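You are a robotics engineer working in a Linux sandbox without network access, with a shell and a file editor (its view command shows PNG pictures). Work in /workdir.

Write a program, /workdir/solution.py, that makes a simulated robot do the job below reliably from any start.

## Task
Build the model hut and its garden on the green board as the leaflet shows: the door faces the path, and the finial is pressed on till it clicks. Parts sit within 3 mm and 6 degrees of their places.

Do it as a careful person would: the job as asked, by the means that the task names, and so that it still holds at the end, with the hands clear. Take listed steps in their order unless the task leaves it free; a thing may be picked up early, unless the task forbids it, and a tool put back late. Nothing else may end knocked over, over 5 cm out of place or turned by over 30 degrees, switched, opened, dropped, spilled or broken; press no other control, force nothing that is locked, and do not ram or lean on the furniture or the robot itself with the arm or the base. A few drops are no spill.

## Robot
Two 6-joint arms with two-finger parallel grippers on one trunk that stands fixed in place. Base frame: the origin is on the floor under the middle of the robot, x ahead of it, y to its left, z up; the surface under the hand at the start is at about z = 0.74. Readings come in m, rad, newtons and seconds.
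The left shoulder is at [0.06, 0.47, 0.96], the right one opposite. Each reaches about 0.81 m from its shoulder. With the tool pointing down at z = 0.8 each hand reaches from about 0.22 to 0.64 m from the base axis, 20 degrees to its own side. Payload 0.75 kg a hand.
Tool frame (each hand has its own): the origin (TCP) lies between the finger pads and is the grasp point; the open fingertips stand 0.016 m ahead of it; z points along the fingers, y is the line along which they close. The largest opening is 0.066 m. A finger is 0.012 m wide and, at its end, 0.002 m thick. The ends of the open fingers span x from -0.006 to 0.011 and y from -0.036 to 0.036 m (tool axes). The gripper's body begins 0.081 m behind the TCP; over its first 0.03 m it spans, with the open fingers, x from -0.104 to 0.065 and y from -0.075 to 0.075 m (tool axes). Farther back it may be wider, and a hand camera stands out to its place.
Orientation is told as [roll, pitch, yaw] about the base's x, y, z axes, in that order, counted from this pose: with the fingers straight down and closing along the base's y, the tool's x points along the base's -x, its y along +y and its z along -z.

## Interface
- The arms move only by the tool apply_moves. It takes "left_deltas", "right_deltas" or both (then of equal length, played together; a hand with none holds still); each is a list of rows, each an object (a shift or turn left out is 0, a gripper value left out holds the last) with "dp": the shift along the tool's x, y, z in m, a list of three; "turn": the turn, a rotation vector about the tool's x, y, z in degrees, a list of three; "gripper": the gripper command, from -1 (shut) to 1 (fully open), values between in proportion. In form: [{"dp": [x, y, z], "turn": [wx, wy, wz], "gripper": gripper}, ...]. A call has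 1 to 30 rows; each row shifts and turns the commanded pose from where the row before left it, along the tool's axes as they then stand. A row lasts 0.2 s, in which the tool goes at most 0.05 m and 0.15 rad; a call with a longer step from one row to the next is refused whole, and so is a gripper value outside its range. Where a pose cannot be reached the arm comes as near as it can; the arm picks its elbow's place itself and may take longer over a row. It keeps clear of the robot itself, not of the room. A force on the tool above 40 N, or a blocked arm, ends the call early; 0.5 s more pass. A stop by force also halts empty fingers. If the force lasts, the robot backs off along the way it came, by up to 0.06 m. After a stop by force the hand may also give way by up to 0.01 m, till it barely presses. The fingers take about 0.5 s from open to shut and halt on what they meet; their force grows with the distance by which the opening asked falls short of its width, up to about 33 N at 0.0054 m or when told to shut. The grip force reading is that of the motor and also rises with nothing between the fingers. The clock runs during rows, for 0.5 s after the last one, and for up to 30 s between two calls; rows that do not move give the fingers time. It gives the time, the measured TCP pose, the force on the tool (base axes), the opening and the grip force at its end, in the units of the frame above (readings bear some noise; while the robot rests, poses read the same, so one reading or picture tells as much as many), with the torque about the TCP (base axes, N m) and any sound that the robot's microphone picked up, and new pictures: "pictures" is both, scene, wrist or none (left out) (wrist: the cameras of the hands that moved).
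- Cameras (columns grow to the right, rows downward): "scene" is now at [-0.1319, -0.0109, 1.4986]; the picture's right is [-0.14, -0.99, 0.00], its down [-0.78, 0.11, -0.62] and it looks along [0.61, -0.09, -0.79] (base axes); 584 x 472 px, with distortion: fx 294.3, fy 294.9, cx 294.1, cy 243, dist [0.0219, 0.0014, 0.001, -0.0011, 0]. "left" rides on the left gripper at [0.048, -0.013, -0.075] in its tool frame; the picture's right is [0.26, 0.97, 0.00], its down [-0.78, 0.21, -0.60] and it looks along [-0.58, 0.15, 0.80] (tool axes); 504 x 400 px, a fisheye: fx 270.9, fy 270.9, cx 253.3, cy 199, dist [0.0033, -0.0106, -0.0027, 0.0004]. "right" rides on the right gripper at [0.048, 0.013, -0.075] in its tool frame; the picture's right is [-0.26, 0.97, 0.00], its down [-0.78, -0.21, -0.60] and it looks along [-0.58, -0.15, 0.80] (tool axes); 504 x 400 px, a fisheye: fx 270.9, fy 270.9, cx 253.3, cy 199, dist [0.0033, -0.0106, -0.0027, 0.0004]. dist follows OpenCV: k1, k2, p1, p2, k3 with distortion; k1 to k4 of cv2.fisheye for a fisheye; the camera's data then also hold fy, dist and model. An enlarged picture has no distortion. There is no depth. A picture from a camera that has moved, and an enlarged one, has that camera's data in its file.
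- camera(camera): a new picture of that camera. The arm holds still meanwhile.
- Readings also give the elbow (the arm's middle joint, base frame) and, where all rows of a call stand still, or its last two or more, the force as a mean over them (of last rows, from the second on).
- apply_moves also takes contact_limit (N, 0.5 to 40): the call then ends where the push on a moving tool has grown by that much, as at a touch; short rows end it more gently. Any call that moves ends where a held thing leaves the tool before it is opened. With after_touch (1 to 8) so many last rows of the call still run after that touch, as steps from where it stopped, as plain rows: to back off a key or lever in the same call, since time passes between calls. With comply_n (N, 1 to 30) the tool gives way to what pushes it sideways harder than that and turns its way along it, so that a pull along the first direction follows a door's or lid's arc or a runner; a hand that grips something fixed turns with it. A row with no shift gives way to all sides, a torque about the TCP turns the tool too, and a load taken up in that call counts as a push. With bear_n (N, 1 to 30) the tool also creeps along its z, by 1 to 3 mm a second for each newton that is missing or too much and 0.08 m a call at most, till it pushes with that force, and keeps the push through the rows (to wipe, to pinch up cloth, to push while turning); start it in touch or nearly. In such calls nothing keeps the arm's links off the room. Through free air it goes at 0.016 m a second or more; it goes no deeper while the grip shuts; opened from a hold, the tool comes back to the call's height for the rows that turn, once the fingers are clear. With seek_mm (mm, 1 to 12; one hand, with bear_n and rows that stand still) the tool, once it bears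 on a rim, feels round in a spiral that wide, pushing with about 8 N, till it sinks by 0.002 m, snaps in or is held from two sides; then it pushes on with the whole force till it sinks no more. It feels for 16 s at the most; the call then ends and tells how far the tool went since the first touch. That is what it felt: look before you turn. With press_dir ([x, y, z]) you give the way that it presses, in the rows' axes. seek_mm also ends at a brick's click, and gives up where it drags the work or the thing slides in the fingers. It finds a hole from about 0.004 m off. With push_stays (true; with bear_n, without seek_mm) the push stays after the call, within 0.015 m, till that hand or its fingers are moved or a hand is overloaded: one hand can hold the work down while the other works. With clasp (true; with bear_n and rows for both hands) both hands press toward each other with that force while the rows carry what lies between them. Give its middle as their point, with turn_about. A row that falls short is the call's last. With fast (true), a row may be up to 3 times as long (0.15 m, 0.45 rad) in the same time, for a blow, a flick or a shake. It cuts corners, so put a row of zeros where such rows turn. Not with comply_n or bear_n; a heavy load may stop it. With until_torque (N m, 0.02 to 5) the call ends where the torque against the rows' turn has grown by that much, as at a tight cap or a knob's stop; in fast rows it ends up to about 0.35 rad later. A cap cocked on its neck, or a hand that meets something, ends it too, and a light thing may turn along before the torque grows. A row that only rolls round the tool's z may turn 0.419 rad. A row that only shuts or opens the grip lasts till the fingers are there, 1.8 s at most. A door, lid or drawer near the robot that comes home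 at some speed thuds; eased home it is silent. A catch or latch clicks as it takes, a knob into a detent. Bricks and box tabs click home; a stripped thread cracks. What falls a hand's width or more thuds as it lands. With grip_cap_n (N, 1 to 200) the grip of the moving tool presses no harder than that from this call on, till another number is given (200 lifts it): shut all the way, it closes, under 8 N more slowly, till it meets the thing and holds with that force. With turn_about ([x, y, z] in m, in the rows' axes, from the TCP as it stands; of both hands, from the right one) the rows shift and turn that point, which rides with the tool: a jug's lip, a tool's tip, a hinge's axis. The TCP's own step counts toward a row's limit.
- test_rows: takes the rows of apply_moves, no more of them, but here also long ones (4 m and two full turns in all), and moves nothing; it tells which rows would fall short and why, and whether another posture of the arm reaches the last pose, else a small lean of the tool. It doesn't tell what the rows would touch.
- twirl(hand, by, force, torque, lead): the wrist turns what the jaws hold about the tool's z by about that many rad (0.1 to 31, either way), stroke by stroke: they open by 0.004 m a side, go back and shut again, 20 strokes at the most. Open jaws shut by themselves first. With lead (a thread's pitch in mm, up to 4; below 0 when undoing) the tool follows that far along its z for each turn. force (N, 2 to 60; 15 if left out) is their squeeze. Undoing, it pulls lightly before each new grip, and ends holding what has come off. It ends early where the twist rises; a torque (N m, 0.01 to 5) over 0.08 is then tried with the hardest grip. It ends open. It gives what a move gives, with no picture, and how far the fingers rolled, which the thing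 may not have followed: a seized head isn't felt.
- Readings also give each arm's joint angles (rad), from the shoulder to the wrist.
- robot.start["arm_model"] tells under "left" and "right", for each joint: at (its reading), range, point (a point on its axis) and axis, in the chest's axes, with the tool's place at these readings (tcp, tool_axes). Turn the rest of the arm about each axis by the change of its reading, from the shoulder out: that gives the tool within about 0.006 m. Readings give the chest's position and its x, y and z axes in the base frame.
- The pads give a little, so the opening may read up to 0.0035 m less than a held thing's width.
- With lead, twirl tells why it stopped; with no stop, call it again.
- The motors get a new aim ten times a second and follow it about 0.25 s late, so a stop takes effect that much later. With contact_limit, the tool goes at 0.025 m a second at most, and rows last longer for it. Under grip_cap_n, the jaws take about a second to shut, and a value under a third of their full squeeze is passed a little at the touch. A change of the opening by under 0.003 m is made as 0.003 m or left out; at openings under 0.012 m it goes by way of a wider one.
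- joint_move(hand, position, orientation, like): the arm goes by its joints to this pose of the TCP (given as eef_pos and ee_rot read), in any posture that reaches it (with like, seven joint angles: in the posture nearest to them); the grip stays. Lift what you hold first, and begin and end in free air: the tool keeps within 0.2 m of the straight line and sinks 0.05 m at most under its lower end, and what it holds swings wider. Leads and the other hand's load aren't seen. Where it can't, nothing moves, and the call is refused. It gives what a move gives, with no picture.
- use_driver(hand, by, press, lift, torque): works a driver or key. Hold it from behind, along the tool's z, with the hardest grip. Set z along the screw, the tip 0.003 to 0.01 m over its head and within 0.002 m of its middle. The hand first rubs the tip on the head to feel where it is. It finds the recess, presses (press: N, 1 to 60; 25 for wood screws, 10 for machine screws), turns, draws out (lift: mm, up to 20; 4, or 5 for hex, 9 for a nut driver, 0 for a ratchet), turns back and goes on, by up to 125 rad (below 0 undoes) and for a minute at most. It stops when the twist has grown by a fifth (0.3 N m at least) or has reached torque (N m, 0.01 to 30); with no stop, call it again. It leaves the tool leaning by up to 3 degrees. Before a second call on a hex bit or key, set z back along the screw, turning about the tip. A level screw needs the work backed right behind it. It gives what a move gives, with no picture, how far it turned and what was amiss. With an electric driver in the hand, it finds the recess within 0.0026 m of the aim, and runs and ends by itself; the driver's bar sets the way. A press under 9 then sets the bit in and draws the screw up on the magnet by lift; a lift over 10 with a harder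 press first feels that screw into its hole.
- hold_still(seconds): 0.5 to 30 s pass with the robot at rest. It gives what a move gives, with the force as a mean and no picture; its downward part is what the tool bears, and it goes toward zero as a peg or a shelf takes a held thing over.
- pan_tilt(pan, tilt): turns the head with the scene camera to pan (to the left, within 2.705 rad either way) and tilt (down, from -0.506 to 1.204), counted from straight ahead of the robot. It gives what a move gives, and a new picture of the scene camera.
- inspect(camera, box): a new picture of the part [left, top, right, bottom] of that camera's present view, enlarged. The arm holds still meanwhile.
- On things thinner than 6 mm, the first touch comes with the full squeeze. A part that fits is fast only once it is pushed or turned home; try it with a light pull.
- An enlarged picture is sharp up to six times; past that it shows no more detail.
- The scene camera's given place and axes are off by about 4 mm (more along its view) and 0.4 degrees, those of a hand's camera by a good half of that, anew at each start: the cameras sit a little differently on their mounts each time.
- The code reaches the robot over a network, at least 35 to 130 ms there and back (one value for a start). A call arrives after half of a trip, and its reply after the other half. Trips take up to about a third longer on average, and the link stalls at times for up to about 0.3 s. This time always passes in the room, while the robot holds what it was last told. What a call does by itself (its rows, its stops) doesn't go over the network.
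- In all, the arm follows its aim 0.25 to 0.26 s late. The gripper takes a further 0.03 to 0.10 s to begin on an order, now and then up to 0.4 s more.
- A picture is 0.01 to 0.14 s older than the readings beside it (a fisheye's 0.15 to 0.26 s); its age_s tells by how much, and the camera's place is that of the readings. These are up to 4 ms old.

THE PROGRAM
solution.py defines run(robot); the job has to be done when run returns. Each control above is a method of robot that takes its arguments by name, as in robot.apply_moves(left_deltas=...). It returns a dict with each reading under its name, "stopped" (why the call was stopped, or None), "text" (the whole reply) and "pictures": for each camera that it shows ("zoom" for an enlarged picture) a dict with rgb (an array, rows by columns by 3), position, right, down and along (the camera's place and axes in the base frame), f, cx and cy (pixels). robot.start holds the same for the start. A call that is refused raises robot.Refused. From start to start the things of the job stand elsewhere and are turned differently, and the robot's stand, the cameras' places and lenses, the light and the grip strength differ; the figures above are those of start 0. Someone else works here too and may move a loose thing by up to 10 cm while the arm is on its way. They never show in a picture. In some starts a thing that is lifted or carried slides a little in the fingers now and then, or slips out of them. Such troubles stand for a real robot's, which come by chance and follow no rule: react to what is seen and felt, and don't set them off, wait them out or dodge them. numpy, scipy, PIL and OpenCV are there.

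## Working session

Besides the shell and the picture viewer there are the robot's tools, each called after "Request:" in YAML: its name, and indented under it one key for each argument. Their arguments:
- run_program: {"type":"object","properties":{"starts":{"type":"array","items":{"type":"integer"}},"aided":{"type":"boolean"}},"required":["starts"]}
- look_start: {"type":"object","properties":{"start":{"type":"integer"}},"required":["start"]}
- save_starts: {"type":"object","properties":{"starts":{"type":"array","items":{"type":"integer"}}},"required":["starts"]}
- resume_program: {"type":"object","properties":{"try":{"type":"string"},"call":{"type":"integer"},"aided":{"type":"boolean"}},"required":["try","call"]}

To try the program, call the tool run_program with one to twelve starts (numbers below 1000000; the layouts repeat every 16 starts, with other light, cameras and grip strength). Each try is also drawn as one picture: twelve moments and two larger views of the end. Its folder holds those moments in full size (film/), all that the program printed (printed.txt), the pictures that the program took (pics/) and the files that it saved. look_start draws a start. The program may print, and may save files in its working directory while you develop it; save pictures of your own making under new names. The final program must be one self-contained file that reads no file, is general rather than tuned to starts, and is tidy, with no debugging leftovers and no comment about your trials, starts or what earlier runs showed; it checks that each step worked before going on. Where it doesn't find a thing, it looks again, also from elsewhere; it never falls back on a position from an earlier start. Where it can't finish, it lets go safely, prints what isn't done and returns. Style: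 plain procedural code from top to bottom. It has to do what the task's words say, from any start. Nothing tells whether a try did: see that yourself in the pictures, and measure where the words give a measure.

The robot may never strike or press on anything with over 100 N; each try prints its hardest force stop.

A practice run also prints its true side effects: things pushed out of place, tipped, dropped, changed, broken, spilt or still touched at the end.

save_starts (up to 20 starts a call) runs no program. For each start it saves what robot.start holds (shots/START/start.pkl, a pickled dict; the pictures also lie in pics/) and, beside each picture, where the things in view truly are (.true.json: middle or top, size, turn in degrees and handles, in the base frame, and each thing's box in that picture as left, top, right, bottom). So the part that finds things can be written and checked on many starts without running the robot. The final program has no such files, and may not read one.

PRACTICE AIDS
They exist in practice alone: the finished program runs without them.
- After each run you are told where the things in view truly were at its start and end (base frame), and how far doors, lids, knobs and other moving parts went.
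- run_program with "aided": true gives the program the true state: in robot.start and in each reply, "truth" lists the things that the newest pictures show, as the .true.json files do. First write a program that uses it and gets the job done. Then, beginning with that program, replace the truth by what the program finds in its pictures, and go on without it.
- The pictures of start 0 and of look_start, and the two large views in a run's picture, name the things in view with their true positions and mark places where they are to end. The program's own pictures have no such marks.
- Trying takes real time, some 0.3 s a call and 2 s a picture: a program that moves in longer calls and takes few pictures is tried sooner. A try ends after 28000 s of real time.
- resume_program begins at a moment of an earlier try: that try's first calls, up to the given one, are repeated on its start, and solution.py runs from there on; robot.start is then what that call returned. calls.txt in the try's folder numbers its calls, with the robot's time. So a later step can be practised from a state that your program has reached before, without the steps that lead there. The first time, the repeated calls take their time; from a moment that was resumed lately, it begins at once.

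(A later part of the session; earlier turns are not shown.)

```bash
cd /workdir; cat src/a_geom.py src/b_kit.py src/c_arm.py
```

```text
"""Builds the model hut and its garden with two soft arms, guided by their cameras."""
from itertools import islice, product

import cv2
import numpy as np
from scipy.linalg import block_diag
from scipy.spatial import ConvexHull
from scipy.spatial.transform import Rotation

MM = 0.001
DEG = np.pi / 180
UP = np.array([0.0, 0.0, 1.0])
TABLE_Z = 0.74


# ---------------------------------------------------------------- poses

def rot_x(a):
    return np.array([[1, 0, 0], [0, np.cos(a), -np.sin(a)], [0, np.sin(a), np.cos(a)]])


def rot_y(a):
    return np.array([[np.cos(a), 0, np.sin(a)], [0, 1, 0], [-np.sin(a), 0, np.cos(a)]])


def rot_z(a):
    return np.array([[np.cos(a), -np.sin(a), 0], [np.sin(a), np.cos(a), 0], [0, 0, 1]])


def pose(origin=(0, 0, 0), turn=None):
    T = np.eye(4)
    T[:3, 3] = origin
    if turn is not None:
        T[:3, :3] = turn
    return T


def inverse(T):
    return pose(-T[:3, :3].T @ T[:3, 3], T[:3, :3].T)


def carry(T, points):
    return np.asarray(points) @ T[:3, :3].T + T[:3, 3]


def turn_of(vector):
    return cv2.Rodrigues(np.asarray(vector, float))[0]


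def vector_of(turn):
    return Rotation.from_matrix(turn).as_rotvec()


def step_pose(step):
    return pose(step[:3], turn_of(step[3:]))


def step_of(T):
    return np.concatenate([T[:3, 3], vector_of(T[:3, :3])])


def adjoint(T):
    """Turns a small step along a pose's own axes into the shift and turn that it gives the room's origin."""
    R = T[:3, :3]
    return np.block([[R, np.cross(T[:3, 3], R.T).T], [np.zeros((3, 3)), R]])


def shifted(T, shift):
    return pose(T[:3, 3] + shift, T[:3, :3])


def heading(T):
    return np.arctan2(T[1, 0], T[0, 0])


def lean(T):
    return np.arccos(np.clip(T[2, 2], -1, 1))


def wrapped(angle, period=2 * np.pi):
    return (angle + period / 2) % period - period / 2


def length(v):
    return np.linalg.norm(v, axis=-1)


def unit(v):
    return v / (length(v)[..., None] + 1e-12)


# ---------------------------------------------------------------- solids (sizes in mm)

def hull(corners, stuff, flat=False):
    """A convex solid. A flat one is a mark on a face: a hole, a path."""
    corners = np.array(corners, float) * MM
    planes = []
    for plane in ConvexHull(corners).equations:
        if not any(np.allclose(plane, other, atol=1e-6) for other in planes):
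            planes.append(plane)
    planes = np.array(planes)
    on = np.abs(corners @ planes[:, :3].T + planes[:, 3]) < 1e-7
    edges = []
    for i in range(len(planes)):
        for j in range(i):
            ends = corners[on[:, i] & on[:, j]]
            if len(ends) == 2 and (not flat or max(planes[i, 2], planes[j, 2]) > 0.99):
                edges.append([ends[0], ends[1], planes[i, :3], planes[j, :3]])
    middle = corners.mean(0)
    return {'planes': planes[np.arange(8) % len(planes)], 'edges': np.array(edges), 'stuff': stuff, 'flat': flat,
            'corners': corners, 'middle': middle, 'reach': length(corners - middle).max()}


def box(x, y, z, stuff, flat=False):
    return hull([(a, b, c) for a in x for b in y for c in z], stuff, flat)


def span(middle, width):
    return middle - width / 2, middle + width / 2


def turned(profile, stuff, at=(0, 0), flat=False):
    """A round solid from its outline [(radius, height), ...], as a list of cone slices."""
    profile = np.array(profile, float) * MM
    at = np.array(at, float) * MM
    sides = unit(np.diff(profile, axis=0)[:, ::-1] * [1, -1])
    slices = []
    for i in range(len(sides)):
        (r0, z0), (r1, z1) = profile[i], profile[i + 1]
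        rings = [(r1, z1, sides[i], sides[i + 1] if i + 1 < len(sides) else np.array([0.0, 1.0]))]
        if i == 0 and not flat:
            rings.append((r0, z0, sides[0], np.array([0.0, -1.0])))
        slices.append({'cone': np.array([at[0], at[1], r0, z0, r1, z1]), 'rings': rings, 'side': sides[i],
                       'stuff': stuff, 'flat': flat, 'middle': np.array([at[0], at[1], (z0 + z1) / 2]),
                       'reach': np.hypot(max(r0, r1), (z1 - z0) / 2)})
    return slices


def skin_of(solids):
    """Points along the edges of the solids, for collision tests."""
    points = [np.zeros((0, 3))]
    for solid in solids:
        for a, b, _, _ in solid.get('edges', []):
            points.append(np.linspace(a, b, 2 + int(length(b - a) / (6 * MM))))
        if 'cone' in solid:
            x, y, r0, z0, r1, z1 = solid['cone']
            for r, z in np.linspace((r0, z0), (r1, z1), 2 + int((z1 - z0) / (12 * MM))):
                a = np.linspace(0, 2 * np.pi, 8 + int(r / MM), endpoint=False)
                points.append(np.column_stack([x + r * np.cos(a), y + r * np.sin(a), z + 0 * a]))
    return np.unique(np.concatenate(points).round(4), axis=0)


def shape(solids, bulk=None):
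    """What a thing looks like (solids) and the room that it takes (bulk)."""
    bulk = [solid for solid in solids if not solid['flat']] if bulk is None else bulk
    skin = skin_of(bulk)
    middle = (skin.min(0) + skin.max(0)) / 2
    return {'solids': solids, 'bulk': bulk, 'skin': skin, 'middle': middle, 'reach': length(skin - middle).max()}


def distance_to(solids, points):
    """The signed distance of the nearest of the points from the solids; it errs on the small side."""
    nearest = 9.0
    for solid in solids:
        if 'planes' in solid:
            away = (points @ solid['planes'][:, :3].T + solid['planes'][:, 3]).max(-1)
        else:
            x, y, r0, z0, _, z1 = solid['cone']
            side = (length(points[..., :2] - (x, y)) - r0) * solid['side'][0] + (points[..., 2] - z0) * solid['side'][1]
            away = np.maximum(side, np.maximum(z0 - points[..., 2], points[..., 2] - z1))
        nearest = min(nearest, away.min(initial=9.0))
    return nearest


def gap_between(one, other, T, enough):
    """The gap between two shapes, the first at pose T in the other's frame, as far as it is under enough."""
    if length(carry(T, one['middle']) - other['middle']) > one['reach'] + other['reach'] + enough:
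        return enough
    for a, b, step in ((one, other, T), (other, one, inverse(T))):
        points = carry(step, a['skin'])
        points = points[length(points - b['middle']) < b['reach'] + enough]
        if len(points):
            enough = min(enough, distance_to(b['bulk'], points))
    return enough


def body(name, form=None, T=None, parent=None):
    """A rigid thing; T is its pose in its parent, or in the room if it has none."""
    return {'name': name, **(form or {}), 'T': np.eye(4) if T is None else T, 'parent': parent}


def placed(thing):
    return thing['T'] if thing['parent'] is None else placed(thing['parent']) @ thing['T']


def middle_of(thing):
    return carry(placed(thing), thing['middle'])


def astray(thing, T):
    """How far any point of a thing is from where it would be at pose T."""
    return length(carry(placed(thing), thing['skin']) - carry(T, thing['skin'])).max()


def rides_on(thing, other):
    return thing is other or (thing['parent'] is not None and rides_on(thing['parent'], other))


def root_of(thing):
    return thing if thing['parent'] is None else root_of(thing['parent'])


def without(things, *left_out):
    return [thing for thing in things if not any(thing is other for other in left_out)]


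# ---------------------------------------------------------------- the kit

COLOURS = {'table': (215, 180, 135), 'lawn': (145, 205, 115), 'hole': (73, 113, 57), 'path': (255, 240, 180),
           'bark': (150, 105, 75), 'holder': (195, 150, 104), 'wall': (255, 215, 88), 'white': (245, 235, 215),
           'pane': (115, 155, 200), 'tile': (215, 115, 78), 'peg': (230, 185, 130), 'blue': (90, 130, 190),
           'gold': (235, 185, 75), 'fir': (85, 145, 88), 'leaf': (133, 212, 99), 'dark': (50, 48, 48),
           'shade': (15, 42, 20), 'paper': (250, 255, 255)}
STUFFS = list(COLOURS)

HUT = (-35.0, 30.0)
POST_HOLES = [(HUT[0] + a, HUT[1] + b) for a in (-38, 38) for b in (-38, 38)]
FENCE_SLOTS = [(-92.0, -80.0), (25.0, -80.0), (92.0, -80.0)]
TREE_HOLE = (90.0, 52.0)
BARREL_HOLE = (66.0, -22.0)
LAWN = 20.0


def board_solids():
    top = (LAWN, LAWN + 0.05)
    solids = [box(span(0, 260), span(0, 200), (1.5, LAWN), 'lawn')]
    solids += [box(span(x, 20.8), span(y, 20.8), top, 'hole', True) for x, y in POST_HOLES]
    solids += [box(span(x, 53), span(y, 6.8), top, 'hole', True) for x, y in FENCE_SLOTS]
    solids += turned([(8.4, z) for z in top], 'hole', TREE_HOLE, True)
    solids += turned([(13.4, z) for z in top], 'hole', BARREL_HOLE, True)
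    path = [(-58, -99), (-11.4, -99), (-23.6, -10.7), (-45.8, -10.7)]
    return solids + [hull([(x, y, z) for x, y in path for z in top], 'path', True)]


def post_solids():
    ridges = [box(span(x, 5.95), span(y, 5.95), (0.2, 79.9), 'bark') for x in (-6.8, 6.8) for y in (-6.8, 6.8)]
    return ridges + [box(span(0, 9.7), span(0, 9.7), (0.22, 79.88), 'bark')]


def wall_solids(kind):
    """A wall runs along its x; its door or window shows on both faces."""
    solids = [box(span(0, 63.4), span(0, 5.7), (0.3, 69.6), 'wall')]
    if kind == 'door':
        solids.append(box(span(0, 25.6), span(0, 9.2), (0.5, 43.7), 'bark'))
    if kind == 'window':
        solids.append(box(span(0, 25.5), span(0, 9.0), (28.2, 53.5), 'white'))
        solids += [box(span(x, 9.7), span(0, 9.2), span(z, 9.7), 'pane') for x in (-5.8, 5.8) for z in (35, 46.6)]
    return solids


def fence_solids():
    solids = [box(span(0, 51.4), span(0, 5.6), (0.2, 15.6), 'white'),
              box(span(0, 46), span(0, 3.9), (28.2, 32.8), 'white')]
    for x in (-21.3, -7.1, 7.1, 21.3):
        outline = [(x - 4.4, 15), (x + 4.4, 15), (x + 4.4, 39), (x, 43.7), (x - 4.4, 39)]
        solids.append(hull([(a, y, z) for a, z in outline for y in (-2.8, 2.8)], 'white'))
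    return solids


def block(width, depth, height):
    return [box(span(0, width), span(0, depth), (0, height), 'dark')]


SHAPES = {
    'post': shape(post_solids(), block(20, 20, 80)),
    'door wall': shape(wall_solids('door'), block(64, 6, 70)),
    'window wall': shape(wall_solids('window'), block(64, 6, 70)),
    'plain wall': shape(wall_solids('plain'), block(64, 6, 70)),
    'fence': shape(fence_solids(), block(52, 6, 44)),
    'barrel': shape(turned([(12, 0), (13, 1), (13, 40.6), (11.8, 41.8)], 'blue')),
    'finial': shape(turned([(12, 0), (11.9, 11.4), (11.1, 15), (6, 20), (4, 25), (1.5, 28.5), (0.4, 29.2)], 'gold')),
    'large roof': shape(turned([(32.5, 0), (34, 1.5), (34, 8.5)], 'peg') + turned([(70.3, 8.5), (63.7, 27.5)], 'tile')
                        + turned([(14, 27.5), (14, 40.2), (12.3, 41.8)], 'peg')),
    'medium roof': shape(turned([(64.2, 0), (49.3, 19.7)], 'tile')
                         + turned([(14, 19.7), (14, 32.2), (12.3, 33.8)], 'peg')),
    'small roof': shape(turned([(50.2, 0), (37.4, 12), (23, 20.5), (7, 24.3)], 'tile')
                        + turned([(7, 24.3), (7, 36.2), (5.4, 37.8)], 'peg')),
    'trunk': shape(turned([(7, 0), (8, 1), (8, 54.8)], 'bark') + turned([(4, 54.8), (4, 93.7), (3, 94.7)], 'peg')),
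    'wide crown': shape(turned([(23.6, 0), (27.3, 6.7), (28.1, 15.2), (21, 23.7)], 'fir')
                        + turned([(4.4, 23.7), (4.4, 23.75)], 'shade', flat=True)),
    'small crown': shape(turned([(16.8, 0), (20, 3.9), (20.2, 12), (15.9, 20), (11.6, 25), (2, 29)], 'leaf')),
}
WEIGHTS = {'large roof': 1.5, 'medium roof': 1.1, 'small roof': 0.5}  # in N

# How the kit is packed in its two trays.
RACK = ([('post', x, 125) for x in (-90, -30, 30, 90)]
        + [('window wall', -55, 60), ('plain wall', 55, 60), ('window wall', -55, -5), ('door wall', 55, -5)]
        + [('fence', x, -70) for x in (-83, 0, 83)] + [('barrel', -55, -125), ('finial', 50, -125)])
TRAY = [('trunk', 85, 135), ('large roof', -55, 90), ('medium roof', -60, -75), ('small roof', 76, -108),
        ('wide crown', 86, 2), ('small crown', 85, 78)]
TRAY_FLOOR = 4.0
TRAY_HALF = np.array([135.0, 170.0])
ROUND = [name for name, _, _ in TRAY] + ['barrel', 'finial']
SYMMETRY = {'post': np.pi / 2, 'plain wall': np.pi, 'fence': np.pi, **{name: 0.0 for name in ROUND}}


def tray_shape(holders):
    x, y = TRAY_HALF
    rims = [box(span(side * (x - 2.5), 5), (-y, y), (0, 12), 'table') for side in (-1, 1)]
    rims += [box((-x, x), span(side * (y - 2.5), 5), (0, 12), 'table') for side in (-1, 1)]
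    return shape(holders, rims + [solid for solid in holders if not solid['flat']])


def rack_solids():
    height = (TRAY_FLOOR, 15.8)
    solids = [box(span(0, 215.8), span(125, 35.8), height, 'holder')]
    solids += [box(span(x, 22), span(125, 22), (15.8, 15.85), 'bark', True) for kind, x, _ in RACK if kind == 'post']
    for kind, x, y in RACK:
        if 'wall' in kind or kind == 'fence':
            half = 26 if kind == 'fence' else 32
            for side in (-1, 1):
                solids.append(box(span(x + side * (half + 2.35), 3), span(y, 7.5), height, 'holder'))
                solids += [box(span(x + side * (half - 1.45), 10.6), span(y + face * 5.6, 3.7), height, 'holder')
                           for face in (-1, 1)]
    return solids


def stand_solids():
    _, x, y = TRAY[0]
    hole = turned([(9, 17.7), (9, 17.75)], 'bark', (x, y), True)
    return [box(span(x, 35.6), span(y, 35.6), (TRAY_FLOOR, 17.7), 'holder')] + hole


def leaflet_solids():
    """The leaflet leans back on its stand; its x runs along its foot."""
    return [hull([(x, y, z) for x in (-210, 210) for y, z in ((0, 2), (150, 258), (150, 0))], 'paper')]


# ---------------------------------------------------------------- the arms

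SIDES = ('left', 'right')
UPPER_ARM, ELBOW_SKEW, FOREARM, WRIST = np.hypot(0.05955, 0.3), np.arctan2(0.05955, 0.3), 0.3, 0.1998
TOOL_AXES = np.array([[0.0, 0, 1], [0, 1, 0], [-1, 0, 0]])
FINGERS_DOWN = np.diag([-1.0, 1, -1])
FINGERTIP = 16.5
FULL_OPENING = 66.0
STRETCH = 0.602  # the farthest that a wrist gets from its shoulder
ELBOW_STRETCHED = -1.14
PLINTH = np.array([0.19, 0.85])  # the arms keep out of the room behind this x and under this z
JOINTS_LOW = np.array([-2.2, -1.2, -1.5, -2.6, 0.25, -3.0])
JOINTS_HIGH = np.array([2.2, 1.2, 1.3, 2.6, 2.17, 3.0])
GIVE = np.array([5.5, 5.3, 6.2, 12.0, 12.0, 12.0]) * 1e-3  # rad that a joint yields for each N m


def chain(arm, q):
    """The tool's pose at these joint angles, and a point and the axis of each joint."""
    waist = rot_z(q[0])
    fore = waist @ rot_y(q[1] + q[2])
    elbow = arm['shoulder'] + (waist @ rot_y(q[1] + ELBOW_SKEW))[:, 2] * UPPER_ARM
    wrist = elbow + fore[:, 0] * FOREARM
    rolled = fore @ rot_x(q[3])
    R = rolled @ rot_y(q[4]) @ rot_x(q[5]) @ TOOL_AXES
    points = np.array([arm['shoulder'], arm['shoulder'], elbow, wrist, wrist, wrist])
    axes = np.array([UP, waist[:, 1], waist[:, 1], fore[:, 0], rolled[:, 1], R[:, 2]])
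    return pose(wrist + R[:, 2] * WRIST, R), points, axes


def tool_at(arm, q):
    return chain(arm, q)[0]


def joints_for(arm, T):
    """Joint angles for a tool pose, elbow up; a pose out of reach gives the stretched arm."""
    w = T[:3, 3] - T[:3, 2] * WRIST - arm['shoulder']
    out, far = np.hypot(w[0], w[1]), length(w)
    bent = np.arccos(min(1.0, (UPPER_ARM ** 2 + far ** 2 - FOREARM ** 2) / (2 * UPPER_ARM * far)))
    upper = np.arctan2(out, w[2]) - bent
    fore = np.arctan2(UPPER_ARM * np.cos(upper) - w[2], out - UPPER_ARM * np.sin(upper))
    waist = np.arctan2(w[1], w[0])
    M = (rot_z(waist) @ rot_y(fore)).T @ T[:3, :3] @ TOOL_AXES.T
    return np.array([waist, upper - ELBOW_SKEW, fore - upper + ELBOW_SKEW, np.arctan2(M[1, 0], -M[2, 0]),
                     np.arccos(np.clip(M[0, 0], -1, 1)), np.arctan2(M[0, 1], M[0, 2])])


def leeway(arm, T):
    """By what angle a true tool pose may change before a joint is at its limit or the arm is stretched."""
    q = joints_for(arm, T) - arm['offsets']
    slack = STRETCH - length(T[:3, 3] - T[:3, 2] * WRIST - arm['shoulder'])
    return min((q - JOINTS_LOW).min(), (JOINTS_HIGH - q).min(), slack / WRIST)


def jacobian(arm, q, point):
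    _, points, axes = chain(arm, q)
    return np.vstack([np.cross(axes, point - points).T, axes.T])


def friction_of(arm, q):
    """For each joint: how far its aim leads it on average, and by how much more or less it must to move it."""
    T, points, _ = chain(arm, q)
    upper, fore = np.maximum(((T[:3, 3] + points[3]) / 2 - points[1:3]) @ rot_z(q[0])[:, 0], 0.15)
    weight = 0.0 if arm['holds'] is None else WEIGHTS.get(arm['holds']['name'], 0.15)
    sag = np.array([0, -9 * upper, -4 * fore, 0, 0, 0]) * 1e-3 + GIVE * jacobian(arm, q, T[:3, 3])[2] * weight
    return sag, np.array([1.6, 30 * upper, 28 * fore, 1.2, 4.0, 1.0]) * 1e-3


def lead_of(arm, force, moment):
    """How far each joint's aim leads it, as the motors' torques tell; they are reported as a damped wrench."""
    effect = jacobian(arm, arm['q'], chain(arm, arm['q'])[1][3])
    wrench = np.concatenate([force, moment])
    damping = np.clip(0.0028 * np.linalg.solve(effect, wrench) * (1, 1, 1, 0, 0, 0), -1.5, 1.5)
    return -GIVE * (effect.T @ wrench + damping)


def read_pose(reply, side):
    turn = Rotation.from_euler('xyz', reply[side + '_ee_rot']).as_matrix()
    return pose(reply[side + '_eef_pos'], turn @ FINGERS_DOWN)


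def finger_solids(y):
    """One finger, its tip at y from the middle."""
    s = np.sign(y)
    blade = ([(a, y + s * b, FINGERTIP) for a in (-5, 5) for b in (0, 1.5)]
             + [(a, y + s * b, -38) for a in (-24, 16.5) for b in (5.5, 20)])
    return [hull(blade, 'dark'), box((-28, 25), (y + s * 5.5, y + s * 26), (-58, -38), 'dark'),
            box((-21, 18), (y + s * 7, y + s * 25), (-82, -58), 'dark')]


def palm_solids(side):
    y = -15 if side == 'left' else 15
    return [box((-24, 24), (-77, 77), (-110, -80), 'dark'), box((-36, 36), (-35, 35), (-110, -98), 'dark'),
            box((-30, 28), (-28, 28), (-230, -110), 'dark'), box((-107, -30), (-26, 26), (-142, -96), 'dark'),
            box((24, 66), span(y, 24), (-96, -70), 'dark')]


FINGERS = [shape(finger_solids(-1e-6)), shape(finger_solids(1e-6))]
LIMB = shape([box((-200, 25), (-35, 35), (-35, 35), 'dark')])


def hand_pieces(arm, opening):
    """The palm and both fingers, each with its pose in the tool's frame."""
    fingers = [(finger, pose((0, s * opening * MM / 2, 0))) for s, finger in zip((-1, 1), FINGERS)]
    return [(arm['palm'], np.eye(4))] + fingers


def forearm_piece(arm, T):
    _, points, axes = chain(arm, joints_for(arm, T))
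    return LIMB, inverse(T) @ pose(points[3], np.column_stack([axes[3], axes[4], np.cross(axes[3], axes[4])]))


# ---------------------------------------------------------------- what is believed, and how surely

def doubt(shift, turn, about=(0, 0, 0)):
    """How far a thing may be off along and about its own axes (mm, degrees), turning about a point of it."""
    spread = np.diag(np.concatenate([np.broadcast_to(shift, 3) * MM, np.broadcast_to(turn, 3) * DEG]))
    spread[:3, 3:] = np.cross(about, np.eye(3)).T @ spread[3:, 3:]
    return spread


def track(world, thing, spread):
    """Gives a thing six places in the covariance of all that is estimated."""
    thing['slot'] = slice(len(world['cover']), len(world['cover']) + 6)
    world['tracked'].append(thing)
    world['cover'] = block_diag(world['cover'], spread @ spread.T)
    return thing


def loosen(world, thing, spread):
    world['cover'][thing['slot'], thing['slot']] += spread @ spread.T


def fade(world, thing, kept):
    world['cover'][thing['slot']] *= kept
    world['cover'][:, thing['slot']] *= kept


def put(world, thing, parent, T, spread):
    """Believes a thing anew to be at pose T in a parent."""
    thing['parent'], thing['T'] = parent, T
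    fade(world, thing, 0.0)
    loosen(world, thing, spread)


def sway(world, thing):
    """How each estimated value moves a thing, as the shift and turn that it gives the room's origin."""
    effect = np.zeros((6, len(world['cover'])))
    while thing is not None:
        if 'offsets' in thing:
            effect[:, thing['slot']] = jacobian(thing, thing['q'] + thing['offsets'], np.zeros(3))
        elif 'slot' in thing:
            effect[:, thing['slot']] = adjoint(placed(thing))
        thing = thing['parent']
    return effect


def attach(world, thing, parent):
    """From now on the thing rides on the parent."""
    T = placed(thing)
    change = np.eye(len(world['cover']))
    change[thing['slot']] = adjoint(inverse(T)) @ (sway(world, thing) - sway(world, parent))
    world['cover'] = change @ world['cover'] @ change.T
    thing['parent'], thing['T'] = parent, T if parent is None else inverse(placed(parent)) @ T


def snapshot(world):
    return [thing['offsets' if 'offsets' in thing else 'T'] for thing in world['tracked']]


def nudge(world, homes, step):
    """Sets all estimates a step away from a snapshot."""
    for thing, home in zip(world['tracked'], homes):
        if 'offsets' in thing:
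            thing['offsets'] = home + step[thing['slot']]
            thing['T'] = tool_at(thing, thing['q'] + thing['offsets'])
        else:
            thing['T'] = home @ step_pose(step[thing['slot']])


def remember(world):
    return snapshot(world), world['cover'].copy()


def recall(world, belief):
    nudge(world, belief[0], np.zeros(len(belief[1])))
    world['cover'] = belief[1].copy()


WOBBLE = doubt(0.35, 0.08)


def note(world, arm, T):
    """Takes in a new reading of a tool's pose. What the joint offsets leave unexplained fades with the way gone."""
    step = step_of(inverse(arm['read']) @ T)
    kept = np.exp(-length(step[:3]) / 0.06 - length(step[3:]) / 0.4)
    arm['hand']['T'] = step_pose(kept * step_of(arm['hand']['T']))
    fade(world, arm['hand'], kept)
    loosen(world, arm['hand'], WOBBLE * np.sqrt(1 - kept ** 2))
    loosen(world, arm, np.eye(6) * 2e-4 * (1 - kept))
    arm['read'], arm['q'] = T, joints_for(arm, T)
    arm['T'] = tool_at(arm, arm['q'] + arm['offsets'])


def make_arm(world, side, start):
    """An arm's readings are off by an offset in each joint; its camera sits a little off its given place."""
    T = read_pose(start, side)
    arm = body(side, T=T)
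    arm.update(shoulder=np.array(start['chest position']) + start['arm_model'][side]['point'][1], read=T,
               offsets=np.zeros(6), lead=np.zeros(6), opening=start[side + '_gripper_width'] / MM,
               palm=shape(palm_solids(side)), holds=None)
    arm['q'] = joints_for(arm, T)
    track(world, arm, np.diag([0.016, 0.008, 0.008, 0.04, 0.03, 0.035]))
    arm['hand'] = track(world, body(side + ' hand', parent=arm), WOBBLE)
    mount = inverse(T) @ given_pose(start['pictures'][side])
    arm['camera'] = track(world, body(side, T=mount, parent=arm['hand']), doubt((1.8, 1.8, 2.5), 0.25))
    arm['camera'].update(given=mount, whole=make_view(start['pictures'][side], arm['camera']))
    return arm
```

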